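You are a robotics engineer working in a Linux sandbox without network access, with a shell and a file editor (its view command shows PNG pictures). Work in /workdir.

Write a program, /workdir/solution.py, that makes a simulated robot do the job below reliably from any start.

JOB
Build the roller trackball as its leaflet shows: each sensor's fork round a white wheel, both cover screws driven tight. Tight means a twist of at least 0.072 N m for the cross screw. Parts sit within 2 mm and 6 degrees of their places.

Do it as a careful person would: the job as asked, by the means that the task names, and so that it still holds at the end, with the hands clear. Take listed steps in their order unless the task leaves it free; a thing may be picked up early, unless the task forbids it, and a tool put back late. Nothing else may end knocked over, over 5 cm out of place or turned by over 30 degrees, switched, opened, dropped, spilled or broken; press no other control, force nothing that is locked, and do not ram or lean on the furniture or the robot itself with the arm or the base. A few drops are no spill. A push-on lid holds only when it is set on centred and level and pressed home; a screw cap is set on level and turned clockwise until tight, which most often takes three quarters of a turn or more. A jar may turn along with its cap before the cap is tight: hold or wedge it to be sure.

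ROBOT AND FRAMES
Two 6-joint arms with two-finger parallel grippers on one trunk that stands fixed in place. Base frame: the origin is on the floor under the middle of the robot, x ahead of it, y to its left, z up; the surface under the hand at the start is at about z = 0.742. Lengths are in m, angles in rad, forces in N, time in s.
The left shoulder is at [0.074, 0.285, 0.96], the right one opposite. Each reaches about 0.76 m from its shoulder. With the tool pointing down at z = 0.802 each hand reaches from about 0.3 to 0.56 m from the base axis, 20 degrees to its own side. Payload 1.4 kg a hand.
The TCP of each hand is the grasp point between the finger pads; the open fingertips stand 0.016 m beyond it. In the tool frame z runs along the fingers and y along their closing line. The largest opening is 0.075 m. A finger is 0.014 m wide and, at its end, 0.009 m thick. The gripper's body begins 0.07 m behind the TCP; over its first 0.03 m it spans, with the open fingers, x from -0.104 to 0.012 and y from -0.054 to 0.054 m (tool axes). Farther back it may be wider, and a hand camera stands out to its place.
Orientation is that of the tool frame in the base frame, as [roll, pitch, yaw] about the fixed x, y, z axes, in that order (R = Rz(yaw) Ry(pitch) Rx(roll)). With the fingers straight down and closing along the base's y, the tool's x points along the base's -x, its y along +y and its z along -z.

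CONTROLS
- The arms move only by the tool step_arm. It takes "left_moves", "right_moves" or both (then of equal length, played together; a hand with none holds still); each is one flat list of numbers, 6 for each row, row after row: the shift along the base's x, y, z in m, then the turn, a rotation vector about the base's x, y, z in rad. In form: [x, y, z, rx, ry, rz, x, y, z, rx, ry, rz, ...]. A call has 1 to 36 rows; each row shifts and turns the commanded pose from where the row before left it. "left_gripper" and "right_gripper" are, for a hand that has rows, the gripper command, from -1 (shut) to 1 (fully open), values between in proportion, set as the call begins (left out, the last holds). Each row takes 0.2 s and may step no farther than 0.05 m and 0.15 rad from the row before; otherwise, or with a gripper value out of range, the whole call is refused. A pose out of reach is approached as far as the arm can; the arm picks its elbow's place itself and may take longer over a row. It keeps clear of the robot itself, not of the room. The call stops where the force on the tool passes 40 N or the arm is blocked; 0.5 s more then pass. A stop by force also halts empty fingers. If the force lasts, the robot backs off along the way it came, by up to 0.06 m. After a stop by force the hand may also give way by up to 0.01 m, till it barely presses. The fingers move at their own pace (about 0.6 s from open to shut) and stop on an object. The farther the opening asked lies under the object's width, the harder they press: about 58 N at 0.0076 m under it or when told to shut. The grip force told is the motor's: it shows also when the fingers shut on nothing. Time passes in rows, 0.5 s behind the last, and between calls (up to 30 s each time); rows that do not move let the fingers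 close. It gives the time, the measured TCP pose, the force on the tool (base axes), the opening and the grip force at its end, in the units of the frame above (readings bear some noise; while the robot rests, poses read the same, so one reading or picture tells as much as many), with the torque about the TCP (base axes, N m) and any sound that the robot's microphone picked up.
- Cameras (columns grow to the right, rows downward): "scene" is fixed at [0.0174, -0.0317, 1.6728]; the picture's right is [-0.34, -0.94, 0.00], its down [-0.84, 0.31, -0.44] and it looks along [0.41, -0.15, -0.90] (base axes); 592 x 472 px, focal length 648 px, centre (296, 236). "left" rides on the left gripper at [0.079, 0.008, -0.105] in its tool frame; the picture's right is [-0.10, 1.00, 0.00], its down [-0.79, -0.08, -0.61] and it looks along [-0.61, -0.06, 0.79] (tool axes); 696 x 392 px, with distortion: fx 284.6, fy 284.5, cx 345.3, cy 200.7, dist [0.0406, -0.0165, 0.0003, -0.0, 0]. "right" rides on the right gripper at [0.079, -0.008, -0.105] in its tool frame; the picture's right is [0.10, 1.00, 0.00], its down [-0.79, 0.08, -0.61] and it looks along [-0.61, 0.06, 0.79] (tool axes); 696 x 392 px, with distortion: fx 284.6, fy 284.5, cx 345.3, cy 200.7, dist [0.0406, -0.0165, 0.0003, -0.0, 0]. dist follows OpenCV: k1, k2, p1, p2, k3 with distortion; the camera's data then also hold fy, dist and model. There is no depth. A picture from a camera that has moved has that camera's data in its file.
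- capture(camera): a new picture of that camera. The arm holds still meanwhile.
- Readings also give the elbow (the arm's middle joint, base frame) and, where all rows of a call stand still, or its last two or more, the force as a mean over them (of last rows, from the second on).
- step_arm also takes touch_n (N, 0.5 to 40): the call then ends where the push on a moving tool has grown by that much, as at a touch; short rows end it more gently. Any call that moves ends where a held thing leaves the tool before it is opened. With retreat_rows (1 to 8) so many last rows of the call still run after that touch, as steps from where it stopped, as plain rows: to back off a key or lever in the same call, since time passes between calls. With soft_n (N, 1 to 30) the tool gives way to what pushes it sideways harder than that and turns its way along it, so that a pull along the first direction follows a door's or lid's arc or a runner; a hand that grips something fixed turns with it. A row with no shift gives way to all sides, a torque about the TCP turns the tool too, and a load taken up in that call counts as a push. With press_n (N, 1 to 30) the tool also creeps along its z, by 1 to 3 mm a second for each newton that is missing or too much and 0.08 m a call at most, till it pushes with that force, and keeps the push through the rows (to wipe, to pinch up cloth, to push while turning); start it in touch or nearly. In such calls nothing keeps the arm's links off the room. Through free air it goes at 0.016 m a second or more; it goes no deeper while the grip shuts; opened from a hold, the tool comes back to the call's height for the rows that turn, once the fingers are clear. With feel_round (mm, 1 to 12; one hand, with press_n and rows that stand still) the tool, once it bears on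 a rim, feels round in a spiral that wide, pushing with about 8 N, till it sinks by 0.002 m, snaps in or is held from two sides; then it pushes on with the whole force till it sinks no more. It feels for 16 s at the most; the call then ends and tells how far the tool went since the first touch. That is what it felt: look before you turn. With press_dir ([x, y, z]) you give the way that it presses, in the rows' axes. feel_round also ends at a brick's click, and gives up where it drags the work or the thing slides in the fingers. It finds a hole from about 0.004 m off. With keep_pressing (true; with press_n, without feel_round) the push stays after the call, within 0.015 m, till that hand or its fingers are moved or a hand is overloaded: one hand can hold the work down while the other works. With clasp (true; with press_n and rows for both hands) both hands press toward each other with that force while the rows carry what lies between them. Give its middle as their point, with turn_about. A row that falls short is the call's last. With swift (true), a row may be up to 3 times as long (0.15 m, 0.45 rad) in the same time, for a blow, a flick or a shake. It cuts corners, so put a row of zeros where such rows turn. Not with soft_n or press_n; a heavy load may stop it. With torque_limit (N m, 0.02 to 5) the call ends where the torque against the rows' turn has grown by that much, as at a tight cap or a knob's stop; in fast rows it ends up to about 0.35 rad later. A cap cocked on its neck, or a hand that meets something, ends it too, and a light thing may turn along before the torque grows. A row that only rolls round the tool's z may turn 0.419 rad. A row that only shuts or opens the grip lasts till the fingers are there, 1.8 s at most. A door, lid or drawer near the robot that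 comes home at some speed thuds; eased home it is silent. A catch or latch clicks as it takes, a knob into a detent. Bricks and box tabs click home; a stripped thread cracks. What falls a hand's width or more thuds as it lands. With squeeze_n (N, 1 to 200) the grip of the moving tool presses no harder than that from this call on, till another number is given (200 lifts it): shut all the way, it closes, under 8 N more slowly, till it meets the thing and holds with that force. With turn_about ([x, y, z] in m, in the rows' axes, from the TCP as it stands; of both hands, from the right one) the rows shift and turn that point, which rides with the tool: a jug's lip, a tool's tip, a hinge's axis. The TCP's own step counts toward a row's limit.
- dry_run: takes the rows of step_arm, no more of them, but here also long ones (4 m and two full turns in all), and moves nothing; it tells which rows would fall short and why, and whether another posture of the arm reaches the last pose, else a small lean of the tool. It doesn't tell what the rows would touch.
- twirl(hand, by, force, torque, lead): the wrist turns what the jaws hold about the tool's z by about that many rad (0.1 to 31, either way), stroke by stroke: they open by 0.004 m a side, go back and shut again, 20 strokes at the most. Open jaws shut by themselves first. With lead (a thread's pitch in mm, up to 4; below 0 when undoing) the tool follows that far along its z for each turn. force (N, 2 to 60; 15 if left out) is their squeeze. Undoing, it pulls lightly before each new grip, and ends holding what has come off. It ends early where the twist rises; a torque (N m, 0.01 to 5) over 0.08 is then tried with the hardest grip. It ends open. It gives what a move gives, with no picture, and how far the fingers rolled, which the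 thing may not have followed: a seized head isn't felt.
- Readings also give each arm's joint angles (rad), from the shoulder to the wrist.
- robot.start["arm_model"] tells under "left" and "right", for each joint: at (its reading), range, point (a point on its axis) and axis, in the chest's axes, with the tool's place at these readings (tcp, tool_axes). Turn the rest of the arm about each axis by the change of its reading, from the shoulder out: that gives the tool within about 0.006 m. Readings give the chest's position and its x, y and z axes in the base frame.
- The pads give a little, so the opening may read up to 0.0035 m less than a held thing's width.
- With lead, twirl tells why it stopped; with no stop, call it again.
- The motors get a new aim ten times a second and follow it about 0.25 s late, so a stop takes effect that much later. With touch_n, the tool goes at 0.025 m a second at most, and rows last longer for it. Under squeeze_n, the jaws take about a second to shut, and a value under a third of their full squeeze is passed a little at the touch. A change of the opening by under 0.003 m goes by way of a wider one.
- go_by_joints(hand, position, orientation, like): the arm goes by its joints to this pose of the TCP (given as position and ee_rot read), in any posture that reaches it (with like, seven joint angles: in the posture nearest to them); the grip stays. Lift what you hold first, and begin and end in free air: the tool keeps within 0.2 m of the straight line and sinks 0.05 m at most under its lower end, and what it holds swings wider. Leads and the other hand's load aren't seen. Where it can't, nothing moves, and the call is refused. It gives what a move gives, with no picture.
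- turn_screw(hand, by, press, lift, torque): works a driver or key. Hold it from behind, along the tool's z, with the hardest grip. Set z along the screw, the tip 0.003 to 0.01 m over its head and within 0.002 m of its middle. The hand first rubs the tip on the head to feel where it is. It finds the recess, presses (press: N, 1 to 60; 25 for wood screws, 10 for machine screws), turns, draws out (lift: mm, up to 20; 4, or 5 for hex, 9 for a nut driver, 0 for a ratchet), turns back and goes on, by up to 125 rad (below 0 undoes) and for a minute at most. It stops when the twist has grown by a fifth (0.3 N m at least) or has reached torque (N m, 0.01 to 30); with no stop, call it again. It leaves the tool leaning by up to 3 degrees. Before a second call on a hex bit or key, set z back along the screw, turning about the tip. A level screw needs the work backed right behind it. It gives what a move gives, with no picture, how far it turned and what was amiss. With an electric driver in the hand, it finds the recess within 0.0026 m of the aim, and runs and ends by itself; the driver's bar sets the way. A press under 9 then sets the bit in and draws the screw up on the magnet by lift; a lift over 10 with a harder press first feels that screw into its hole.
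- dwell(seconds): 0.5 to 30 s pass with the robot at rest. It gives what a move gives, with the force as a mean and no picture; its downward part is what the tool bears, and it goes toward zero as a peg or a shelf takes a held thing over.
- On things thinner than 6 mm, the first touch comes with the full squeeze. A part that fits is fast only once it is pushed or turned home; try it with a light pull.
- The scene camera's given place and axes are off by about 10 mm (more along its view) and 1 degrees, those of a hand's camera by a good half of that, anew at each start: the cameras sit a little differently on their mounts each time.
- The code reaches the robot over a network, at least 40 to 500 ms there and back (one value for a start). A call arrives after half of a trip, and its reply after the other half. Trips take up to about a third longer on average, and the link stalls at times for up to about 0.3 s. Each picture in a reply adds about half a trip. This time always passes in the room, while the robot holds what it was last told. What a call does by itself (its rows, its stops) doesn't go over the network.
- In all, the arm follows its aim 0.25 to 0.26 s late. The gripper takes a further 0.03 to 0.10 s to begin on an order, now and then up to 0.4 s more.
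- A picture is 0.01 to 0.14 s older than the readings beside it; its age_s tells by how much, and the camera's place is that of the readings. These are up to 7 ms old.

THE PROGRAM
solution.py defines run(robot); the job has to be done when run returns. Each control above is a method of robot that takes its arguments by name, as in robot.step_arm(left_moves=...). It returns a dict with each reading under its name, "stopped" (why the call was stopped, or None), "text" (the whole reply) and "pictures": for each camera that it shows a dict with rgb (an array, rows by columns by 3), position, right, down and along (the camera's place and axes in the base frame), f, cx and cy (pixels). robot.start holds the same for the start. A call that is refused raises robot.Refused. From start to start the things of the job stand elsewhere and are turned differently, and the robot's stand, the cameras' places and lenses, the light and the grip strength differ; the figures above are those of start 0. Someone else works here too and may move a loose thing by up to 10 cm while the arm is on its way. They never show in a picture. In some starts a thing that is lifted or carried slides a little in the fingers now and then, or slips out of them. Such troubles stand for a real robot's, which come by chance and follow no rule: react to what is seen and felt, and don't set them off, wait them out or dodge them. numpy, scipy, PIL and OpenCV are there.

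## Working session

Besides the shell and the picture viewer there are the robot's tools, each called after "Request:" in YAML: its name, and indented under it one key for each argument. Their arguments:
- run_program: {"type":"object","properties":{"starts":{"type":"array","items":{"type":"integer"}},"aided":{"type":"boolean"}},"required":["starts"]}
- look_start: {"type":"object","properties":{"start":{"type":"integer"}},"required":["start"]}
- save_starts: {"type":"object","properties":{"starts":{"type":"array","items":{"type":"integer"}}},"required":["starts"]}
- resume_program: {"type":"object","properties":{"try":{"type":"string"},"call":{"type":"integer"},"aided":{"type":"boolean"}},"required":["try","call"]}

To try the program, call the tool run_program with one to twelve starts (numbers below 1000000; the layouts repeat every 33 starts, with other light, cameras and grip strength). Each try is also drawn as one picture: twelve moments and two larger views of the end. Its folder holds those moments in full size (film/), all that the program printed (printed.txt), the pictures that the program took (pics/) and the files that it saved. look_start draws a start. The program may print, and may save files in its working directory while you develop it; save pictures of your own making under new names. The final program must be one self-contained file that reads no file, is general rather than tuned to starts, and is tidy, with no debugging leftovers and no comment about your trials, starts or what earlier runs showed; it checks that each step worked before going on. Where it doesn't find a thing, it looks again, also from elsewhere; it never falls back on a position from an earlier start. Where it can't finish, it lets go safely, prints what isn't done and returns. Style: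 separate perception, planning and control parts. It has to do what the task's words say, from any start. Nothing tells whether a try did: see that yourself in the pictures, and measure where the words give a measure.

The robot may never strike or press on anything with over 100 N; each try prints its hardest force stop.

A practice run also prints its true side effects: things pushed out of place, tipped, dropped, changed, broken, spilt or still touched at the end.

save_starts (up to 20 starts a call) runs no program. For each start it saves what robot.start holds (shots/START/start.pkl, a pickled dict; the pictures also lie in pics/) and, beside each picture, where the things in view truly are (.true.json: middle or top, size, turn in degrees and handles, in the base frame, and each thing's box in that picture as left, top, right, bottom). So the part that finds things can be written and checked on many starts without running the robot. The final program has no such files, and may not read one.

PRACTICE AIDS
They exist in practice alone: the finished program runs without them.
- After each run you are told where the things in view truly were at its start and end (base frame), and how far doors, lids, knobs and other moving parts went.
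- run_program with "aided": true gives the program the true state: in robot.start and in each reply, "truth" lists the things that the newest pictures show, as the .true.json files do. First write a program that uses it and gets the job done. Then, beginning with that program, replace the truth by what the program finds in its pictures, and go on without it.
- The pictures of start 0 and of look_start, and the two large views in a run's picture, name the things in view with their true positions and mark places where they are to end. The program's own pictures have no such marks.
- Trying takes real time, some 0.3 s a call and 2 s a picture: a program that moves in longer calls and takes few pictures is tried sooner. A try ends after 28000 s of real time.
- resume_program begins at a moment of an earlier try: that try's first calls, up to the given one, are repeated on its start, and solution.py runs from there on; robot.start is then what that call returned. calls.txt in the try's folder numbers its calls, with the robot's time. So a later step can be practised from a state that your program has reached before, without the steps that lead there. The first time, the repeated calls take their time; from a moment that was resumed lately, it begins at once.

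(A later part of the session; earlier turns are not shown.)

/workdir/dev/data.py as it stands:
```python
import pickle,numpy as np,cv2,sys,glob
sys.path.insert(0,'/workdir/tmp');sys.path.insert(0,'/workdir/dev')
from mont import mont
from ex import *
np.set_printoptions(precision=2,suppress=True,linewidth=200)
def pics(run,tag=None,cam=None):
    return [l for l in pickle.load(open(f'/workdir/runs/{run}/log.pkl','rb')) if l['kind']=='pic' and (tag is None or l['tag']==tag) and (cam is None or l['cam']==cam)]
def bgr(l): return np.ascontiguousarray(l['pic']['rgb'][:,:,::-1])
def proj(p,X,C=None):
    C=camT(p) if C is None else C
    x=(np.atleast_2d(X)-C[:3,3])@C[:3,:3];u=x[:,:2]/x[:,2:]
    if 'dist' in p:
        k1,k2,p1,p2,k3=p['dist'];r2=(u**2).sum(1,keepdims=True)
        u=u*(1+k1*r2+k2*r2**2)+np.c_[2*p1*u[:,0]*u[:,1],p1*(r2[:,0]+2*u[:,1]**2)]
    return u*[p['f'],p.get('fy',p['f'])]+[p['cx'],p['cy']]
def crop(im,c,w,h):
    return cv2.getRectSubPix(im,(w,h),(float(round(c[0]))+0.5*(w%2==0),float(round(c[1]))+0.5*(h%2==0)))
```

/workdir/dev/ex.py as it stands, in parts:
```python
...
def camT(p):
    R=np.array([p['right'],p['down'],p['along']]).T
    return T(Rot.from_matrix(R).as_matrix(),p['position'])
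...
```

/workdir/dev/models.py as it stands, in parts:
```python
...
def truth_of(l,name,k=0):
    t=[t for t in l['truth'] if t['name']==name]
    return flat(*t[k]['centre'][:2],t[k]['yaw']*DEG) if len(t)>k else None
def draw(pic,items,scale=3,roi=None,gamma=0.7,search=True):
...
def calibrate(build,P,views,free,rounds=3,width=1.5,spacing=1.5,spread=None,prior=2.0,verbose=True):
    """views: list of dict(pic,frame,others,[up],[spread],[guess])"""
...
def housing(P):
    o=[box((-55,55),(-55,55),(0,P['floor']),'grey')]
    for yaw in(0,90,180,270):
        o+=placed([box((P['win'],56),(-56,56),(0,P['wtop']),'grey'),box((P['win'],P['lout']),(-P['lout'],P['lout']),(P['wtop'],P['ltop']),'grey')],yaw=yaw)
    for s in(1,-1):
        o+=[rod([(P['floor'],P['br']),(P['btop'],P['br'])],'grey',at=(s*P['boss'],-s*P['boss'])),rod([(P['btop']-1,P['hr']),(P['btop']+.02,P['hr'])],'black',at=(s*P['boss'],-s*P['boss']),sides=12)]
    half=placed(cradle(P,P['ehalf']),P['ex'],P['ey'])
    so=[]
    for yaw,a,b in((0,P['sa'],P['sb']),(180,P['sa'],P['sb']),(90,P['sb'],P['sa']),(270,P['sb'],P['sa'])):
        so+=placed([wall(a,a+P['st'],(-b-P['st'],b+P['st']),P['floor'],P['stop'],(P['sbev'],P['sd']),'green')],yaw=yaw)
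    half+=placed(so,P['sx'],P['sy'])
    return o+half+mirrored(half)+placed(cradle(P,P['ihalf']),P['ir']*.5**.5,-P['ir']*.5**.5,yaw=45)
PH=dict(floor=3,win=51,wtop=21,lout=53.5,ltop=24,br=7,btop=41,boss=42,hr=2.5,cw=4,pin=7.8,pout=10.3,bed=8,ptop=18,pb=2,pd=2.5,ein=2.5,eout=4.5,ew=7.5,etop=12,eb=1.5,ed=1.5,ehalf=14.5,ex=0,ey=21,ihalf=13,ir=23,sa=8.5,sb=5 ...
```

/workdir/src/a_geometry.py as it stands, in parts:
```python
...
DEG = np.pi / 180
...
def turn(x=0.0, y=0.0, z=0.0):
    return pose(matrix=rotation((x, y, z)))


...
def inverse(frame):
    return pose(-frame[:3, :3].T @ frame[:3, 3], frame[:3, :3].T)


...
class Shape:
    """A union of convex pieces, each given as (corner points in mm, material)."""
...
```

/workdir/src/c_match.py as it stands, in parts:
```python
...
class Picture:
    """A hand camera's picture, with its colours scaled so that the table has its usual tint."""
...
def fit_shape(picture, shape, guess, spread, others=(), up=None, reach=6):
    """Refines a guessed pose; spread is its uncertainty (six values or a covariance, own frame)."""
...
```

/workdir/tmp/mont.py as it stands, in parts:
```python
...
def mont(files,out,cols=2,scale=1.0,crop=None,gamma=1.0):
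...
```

View /workdir/tmp/a.png

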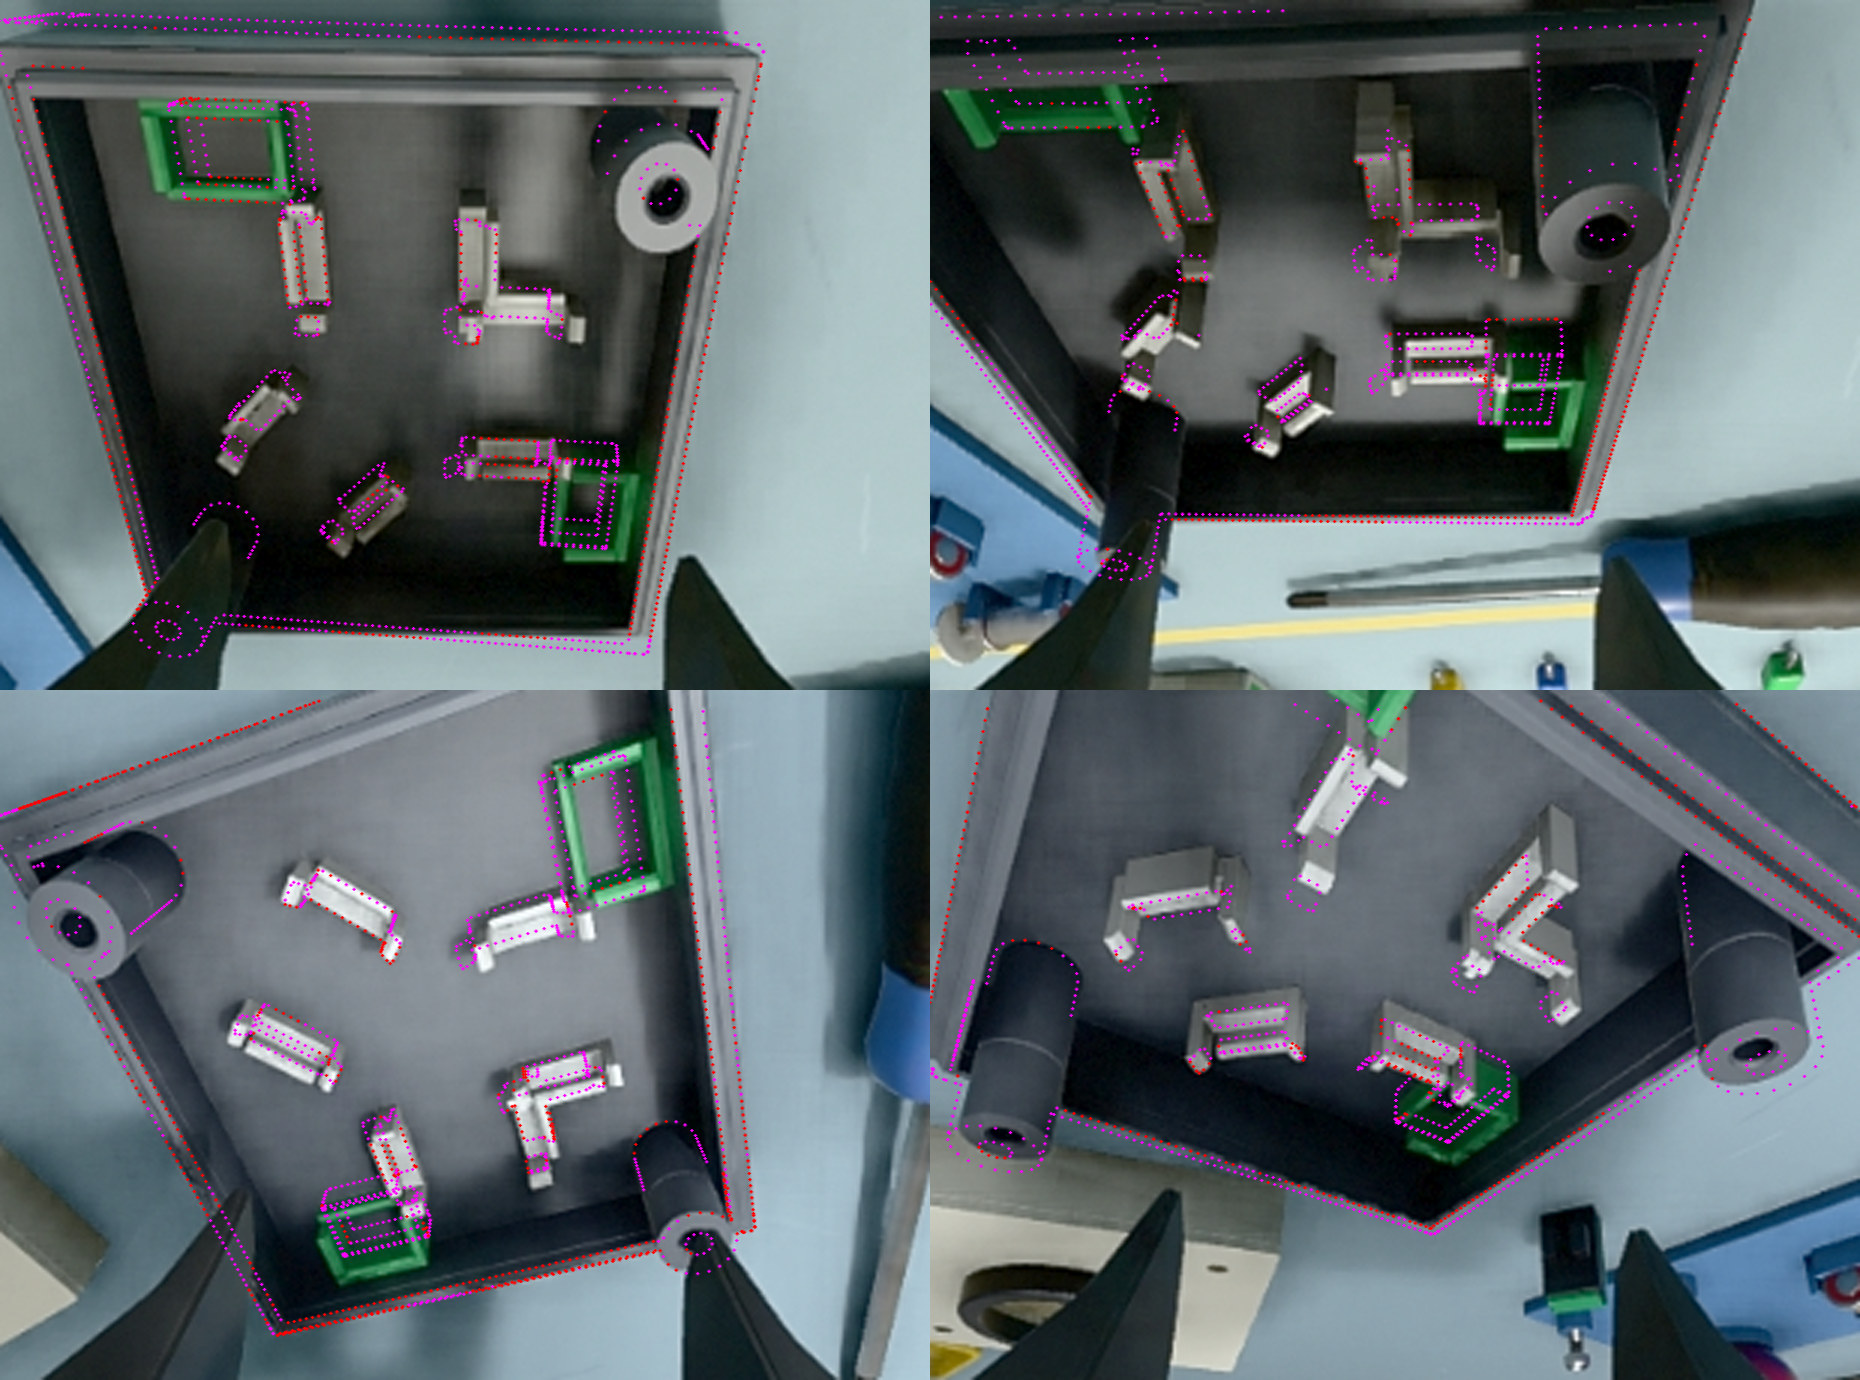

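```bash
cd /workdir; cat > dev/cal_h.py <<'E'
from models import *
P=dict(PH);P.update(sx=28,sy=41,ey=23,ir=23,stop=13,ptop=17.5,btop=41,wtop=20,ltop=23,etop=11.5,bed=7.5)
sh=Shape(housing(P));views=[]
for run in('007_start8','007_start17','007_start2','007_start0'):
  for l in pics(run,'housing'):
    pic=Picture(l['pic']);best=None
    if truth_of(l,'trackball housing') is None: continue
    for dy in (-4,0,4):
        G=inverse(camT(l['pic']))@truth_of(l,'trackball housing')@turn(z=dy*DEG)
        f=fit_shape(pic,sh,G,[.01,.01,.01,.05,.05,.05],reach=22)
        for k in range(2): f=fit_shape(pic,sh,f.frame,[.01,.01,.01,.05,.05,.05],reach=2)
        if best is None or f.share>best.share: best=f
    views.append(dict(pic=pic,frame=best.frame,l=l,run=run))
P=calibrate(housing,P,views,['sx','sy','ex','ey','ir','ihalf','ehalf','stop','ptop','wtop','ltop','boss','win'],rounds=4,width=3)
free=[k for k in P if k!='btop']
P=calibrate(housing,P,views,free,rounds=5,width=1.5)
print([round(v['fit'].share,2) for v in views])
pickle.dump((P,[(v['run'],v['frame']) for v in views]),open('/workdir/tmp/calh.pkl','wb'))
sh=Shape(housing(P))
mont([draw(views[i]['pic'],[(sh,views[i]['frame'])],3,[190,0,500,200]) for i in (3,8,10,15)],'/workdir/tmp/a.png',2)
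E
export OMP_NUM_THREADS=1 OPENBLAS_NUM_THREADS=1; time python3 dev/cal_h.py
```

```text
share 0.333 maxstep 0.27
share 0.346 maxstep 0.28
share 0.366 maxstep 0.3
share 0.394 maxstep 0.34
sx=27.39~0.04, sy=41.17~0.04, ex=0.02~0.03, ey=23.72~0.04, ir=23.96~0.05, ihalf=14.01~0.04, ehalf=14.35~0.02, stop=13.99~0.08, ptop=16.92~0.07, wtop=19.42~0.07, ltop=22.46~0.05, boss=41.52~0.04, win=50.73~0.03
share 0.423 maxstep 0.37
share 0.449 maxstep 0.38
share 0.506 maxstep 0.36
share 0.515 maxstep 0.65
share 0.542 maxstep 0.44
floor=3.23~0.20, win=50.43~0.03, wtop=19.34~0.17, lout=53.10~0.04, ltop=22.82~0.16, br=6.93~0.04, boss=41.21~0.04, hr=2.56~0.11, cw=4.46~0.05, pin=7.91~0.04, pout=10.47~0.04, bed=7.85~0.16, ptop=16.54~0.17, pb=1.66~0.30, pd=1.21~0.12, ein=2.35~0.08, eout=4.69~0.04, ew=7.05~0.06, etop=12.12~0.16, eb=1.15~0.55, ed=1.15~0.14, ehalf=14.23~0.03, ex=0.03~0.02, ey=24.02~0.03, ihalf=14.20~0.03, ir=24.09~0.04, sa=8.52~0.05, sb=5.17~0.06, st=2.31~0.06, stop=14.65~0.18, sbev=1.68~1.59, sd=1.07~0.12, sx=27.10~0.04, sy=41.32~0.05
[np.float64(0.72), np.float64(0.68), np.float64(0.72), np.float64(0.68), np.float64(0.72), np.float64(0.56), np.float64(0.67), np.float64(0.65), np.float64(0.64), np.float64(0.7), np.float64(0.72), np.float64(0.73), np.float64(0.66), np.float64(0.3), np.float64(0.35), np.float64(0.72), np.float64(0.66), np.float64(0.67), np.float64(0.59), np.float64(0.68), np.float64(0.21), np.float64(0.6), np.float64(0.27), np.float64(0.24), np.float64(0.2), np.float64(0.25), np.float64(0.3), np.float64(0.67), np.float64(0.72), np.float64(0.76), np.float64(0.13), np.float64(0.25), np.float64(0.66), np.float64(0.18), np.float64(0.71), np.float64(0.79), np.float64(0.3)]
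real	2m10.078s
user	2m9.945s
sys	0m0.781s
```

View /workdir/tmp/a.png

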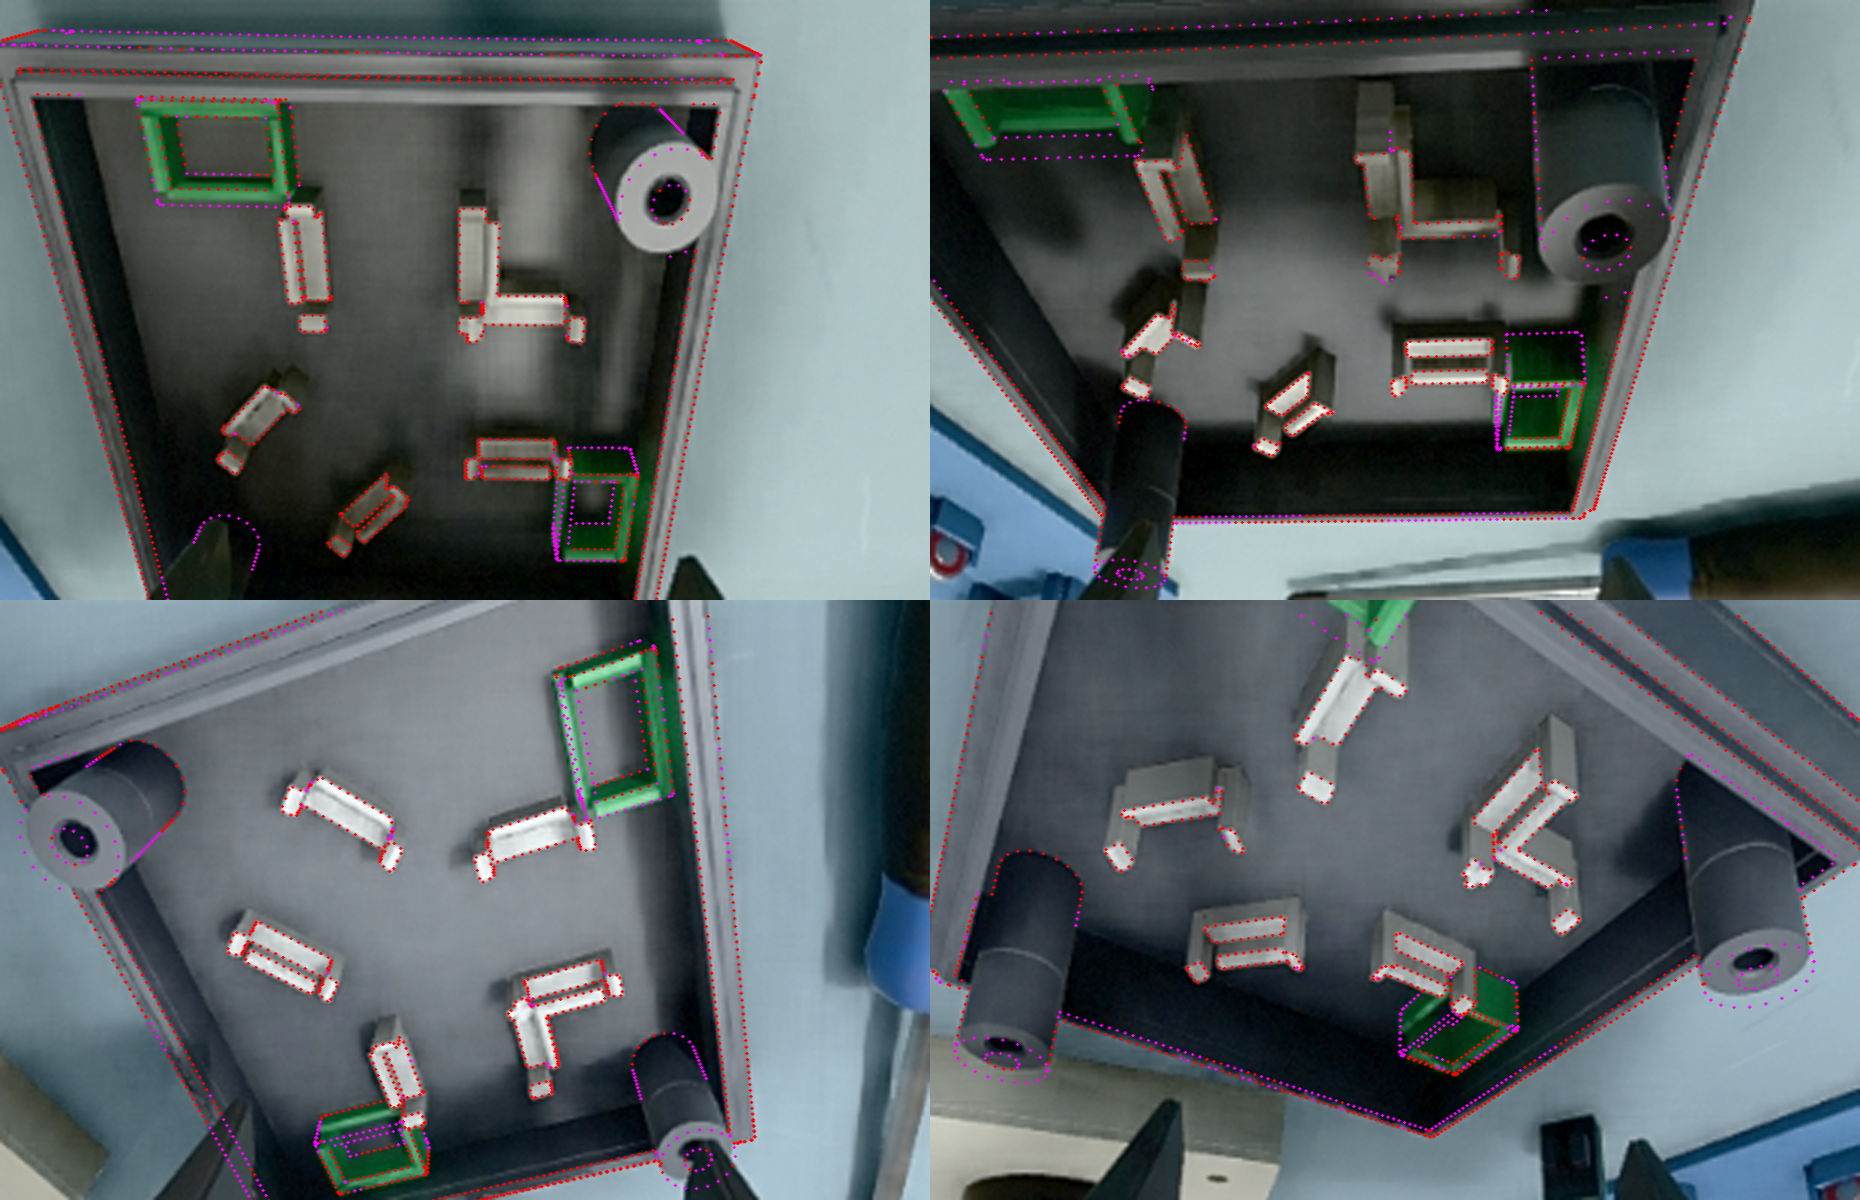

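```bash
cd /workdir; python3 - <<'E'
import re
s=open('dev/models.py').read()
s=s.replace("P['floor'],P['stop'],(P['sbev'],P['sd']),'green')","P['floor'],P['stop2' if yaw==270 else 'stop'],(P['sbev'],P['sd']),'green')")
open('dev/models.py','w').write(s)
E
cat > dev/cal_h.py <<'E'
from models import *
P,_=pickle.load(open('/workdir/tmp/calh.pkl','rb'))
for k in 'wtop ltop bed ptop etop stop floor'.split(): P[k]+=2.3
P['stop2']=P['stop']-4.5
sh=Shape(housing(P));views=[]
for run in('007_start8','007_start17','007_start2','007_start0'):
  for l in pics(run,'housing'):
    pic=Picture(l['pic']);best=None
    if truth_of(l,'trackball housing') is None: continue
    for dy in (0,4,-4,8,-8):
        G=inverse(camT(l['pic']))@truth_of(l,'trackball housing')@turn(z=dy*DEG)
        f=fit_shape(pic,sh,G,[.01,.01,.01,.05,.05,.05],reach=25)
        for k in range(2): f=fit_shape(pic,sh,f.frame,[.01,.01,.01,.05,.05,.05],reach=3)
        if best is None or f.share>best.share: best=f
        if best.share>0.55: break
    if best.share>0.45: views.append(dict(pic=pic,frame=best.frame,l=l,run=run))
P=calibrate(housing,P,views,['stop','stop2','floor','boss','wtop','ltop'],rounds=2,width=3)
free=[k for k in P if k!='btop']
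P=calibrate(housing,P,views,free,rounds=8,width=1.5)
print([float(round(v['fit'].share,2)) for v in views])
pickle.dump((P,[(v['run'],v['frame'],{k:x for k,x in v['l'].items()}) for v in views]),open('/workdir/tmp/calh2.pkl','wb'))
sh=Shape(housing(P))
mont([draw(views[i]['pic'],[(sh,views[i]['frame'])],3,[190,0,500,200]) for i in (6,8,10,15)],'/workdir/tmp/a.png',2)
E
export OMP_NUM_THREADS=1 OPENBLAS_NUM_THREADS=1; time python3 dev/cal_h.py
```

```text
share 0.697 maxstep 0.55
share 0.7 maxstep 0.37
stop=17.11~0.05, stop2=11.53~0.12, floor=5.49~0.10, boss=41.18~0.03, wtop=21.74~0.05, ltop=25.22~0.04
share 0.701 maxstep 0.33
share 0.711 maxstep 0.19
share 0.717 maxstep 0.17
share 0.72 maxstep 0.22
share 0.721 maxstep 0.19
share 0.72 maxstep 0.18
share 0.719 maxstep 0.18
share 0.719 maxstep 0.12
floor=6.09~0.12, win=50.33~0.03, wtop=21.69~0.08, lout=52.98~0.04, ltop=25.40~0.07, br=6.98~0.03, boss=41.11~0.03, hr=3.12~0.06, cw=4.47~0.05, pin=7.95~0.03, pout=10.48~0.04, bed=10.28~0.08, ptop=18.95~0.08, pb=1.05~0.14, pd=1.30~0.12, ein=2.37~0.08, eout=4.70~0.04, ew=7.04~0.06, etop=14.59~0.08, eb=0.79~0.19, ed=1.20~0.14, ehalf=14.22~0.02, ex=0.01~0.02, ey=24.03~0.03, ihalf=14.21~0.03, ir=24.07~0.04, sa=8.42~0.04, sb=5.38~0.04, st=2.52~0.05, stop=17.02~0.10, sbev=0.74~0.16, sd=0.86~0.10, sx=27.04~0.03, sy=41.03~0.03, stop2=11.06~0.13
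[0.77, 0.75, 0.8, 0.69, 0.79, 0.62, 0.67, 0.71, 0.7, 0.75, 0.77, 0.81, 0.69, 0.75, 0.68, 0.74, 0.72, 0.63, 0.71, 0.64, 0.69, 0.62, 0.65, 0.59, 0.78, 0.81, 0.72, 0.77, 0.83]
real	1m49.457s
user	1m49.128s
sys	0m0.872s
```

View /workdir/tmp/a.png

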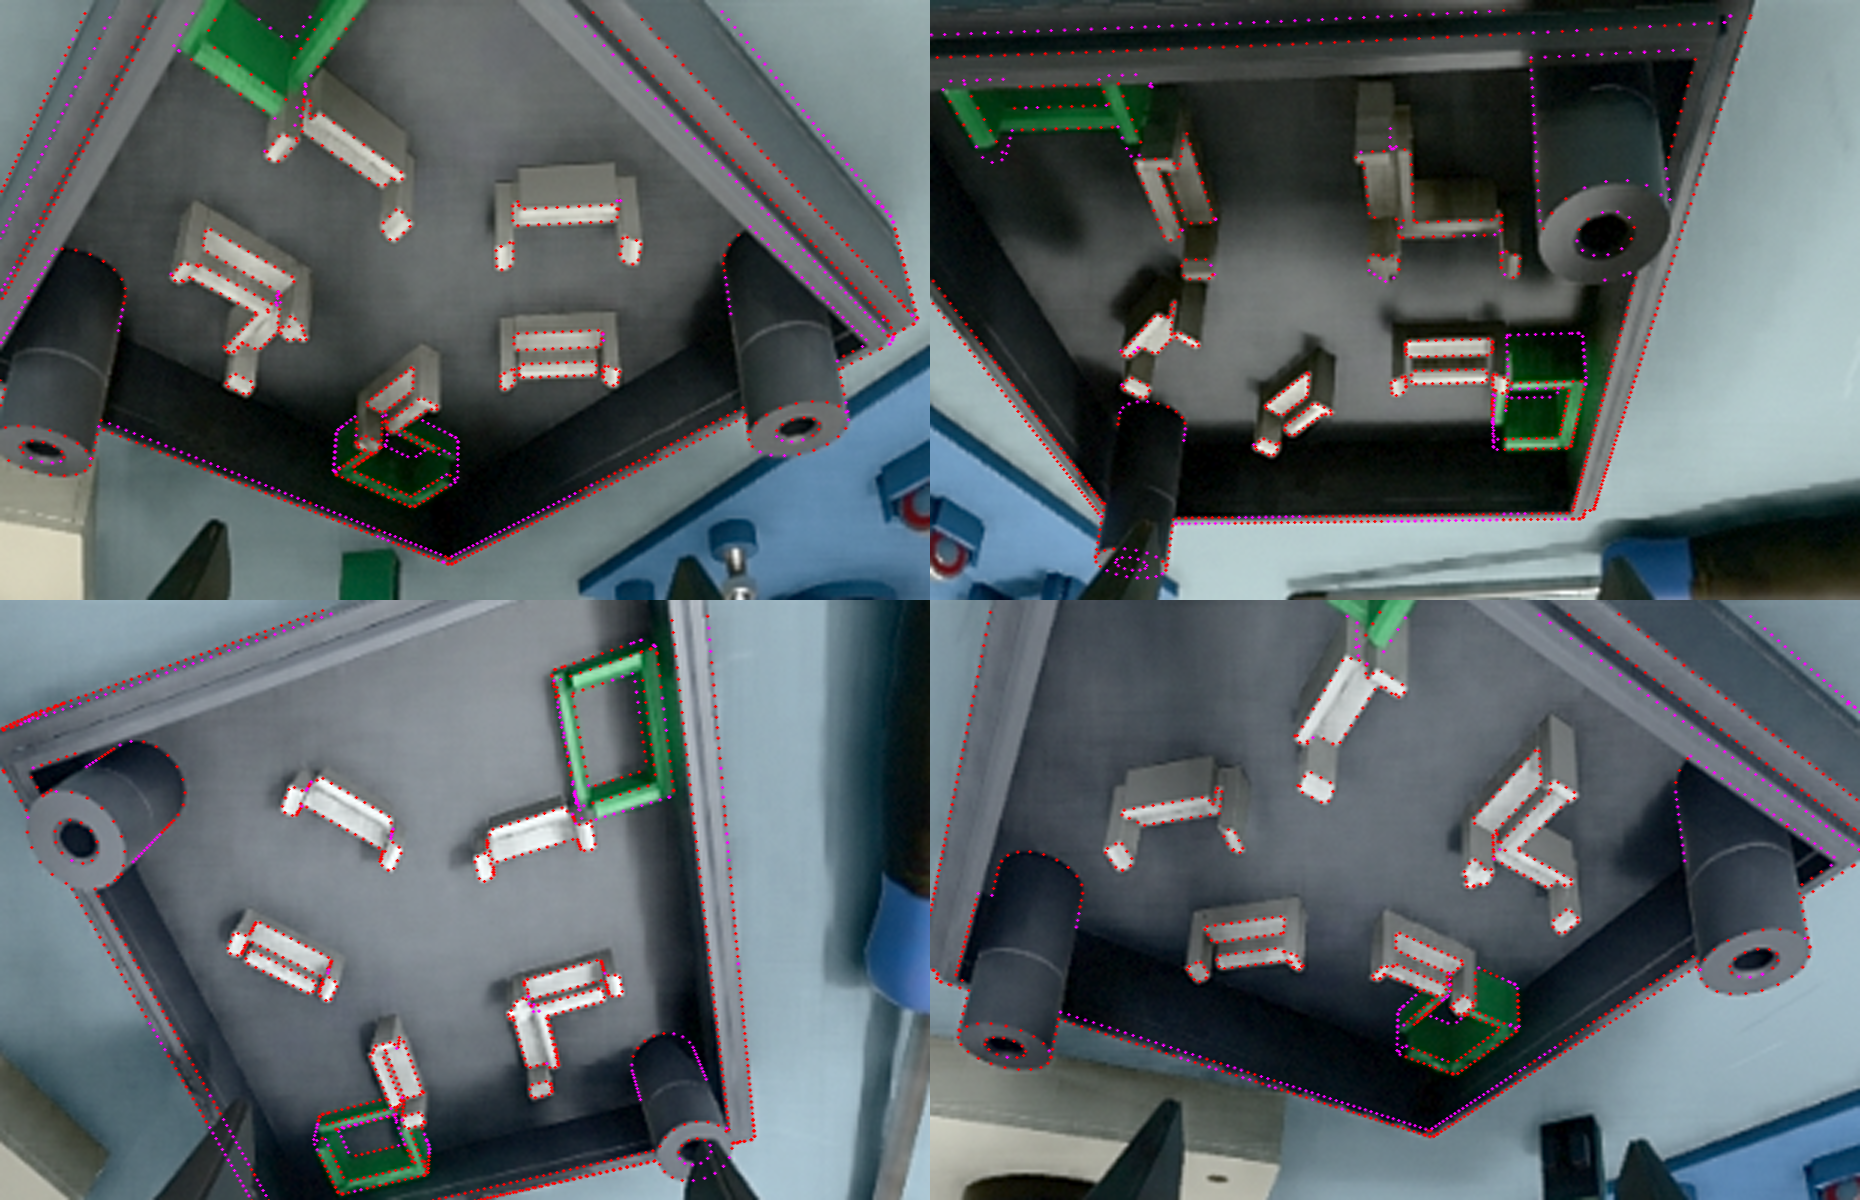

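```bash
cd /workdir; ls; ls dev src tmp runs; wc -l dev/* src/*
```

```text
dev
pics
runs
shots
solution.py
src
start0
tmp
dev:
__pycache__
cal_h.py
data.py
ex.py
kin.py
models.py

runs:
003_start11
004_start0
005_start0
005_start1
006_start0
006_start1
007_start0
007_start17
007_start2
007_start8
008_start0
008_start1
008_start11
008_start3
008_start4
008_start5
008_start6
008_start7
009_start11

src:
a_geometry.py
c_match.py

tmp:
a.png
b.png
calh.pkl
calh2.pkl
m0.png
m18.png
m27.png
m9.png
mont.py
tab.py
      0 dev/__pycache__
     23 dev/cal_h.py
     17 dev/data.py
     82 dev/ex.py
     44 dev/kin.py
     71 dev/models.py
    189 src/a_geometry.py
    170 src/c_match.py
    596 totalwc: dev/__pycache__: Is a directory
```

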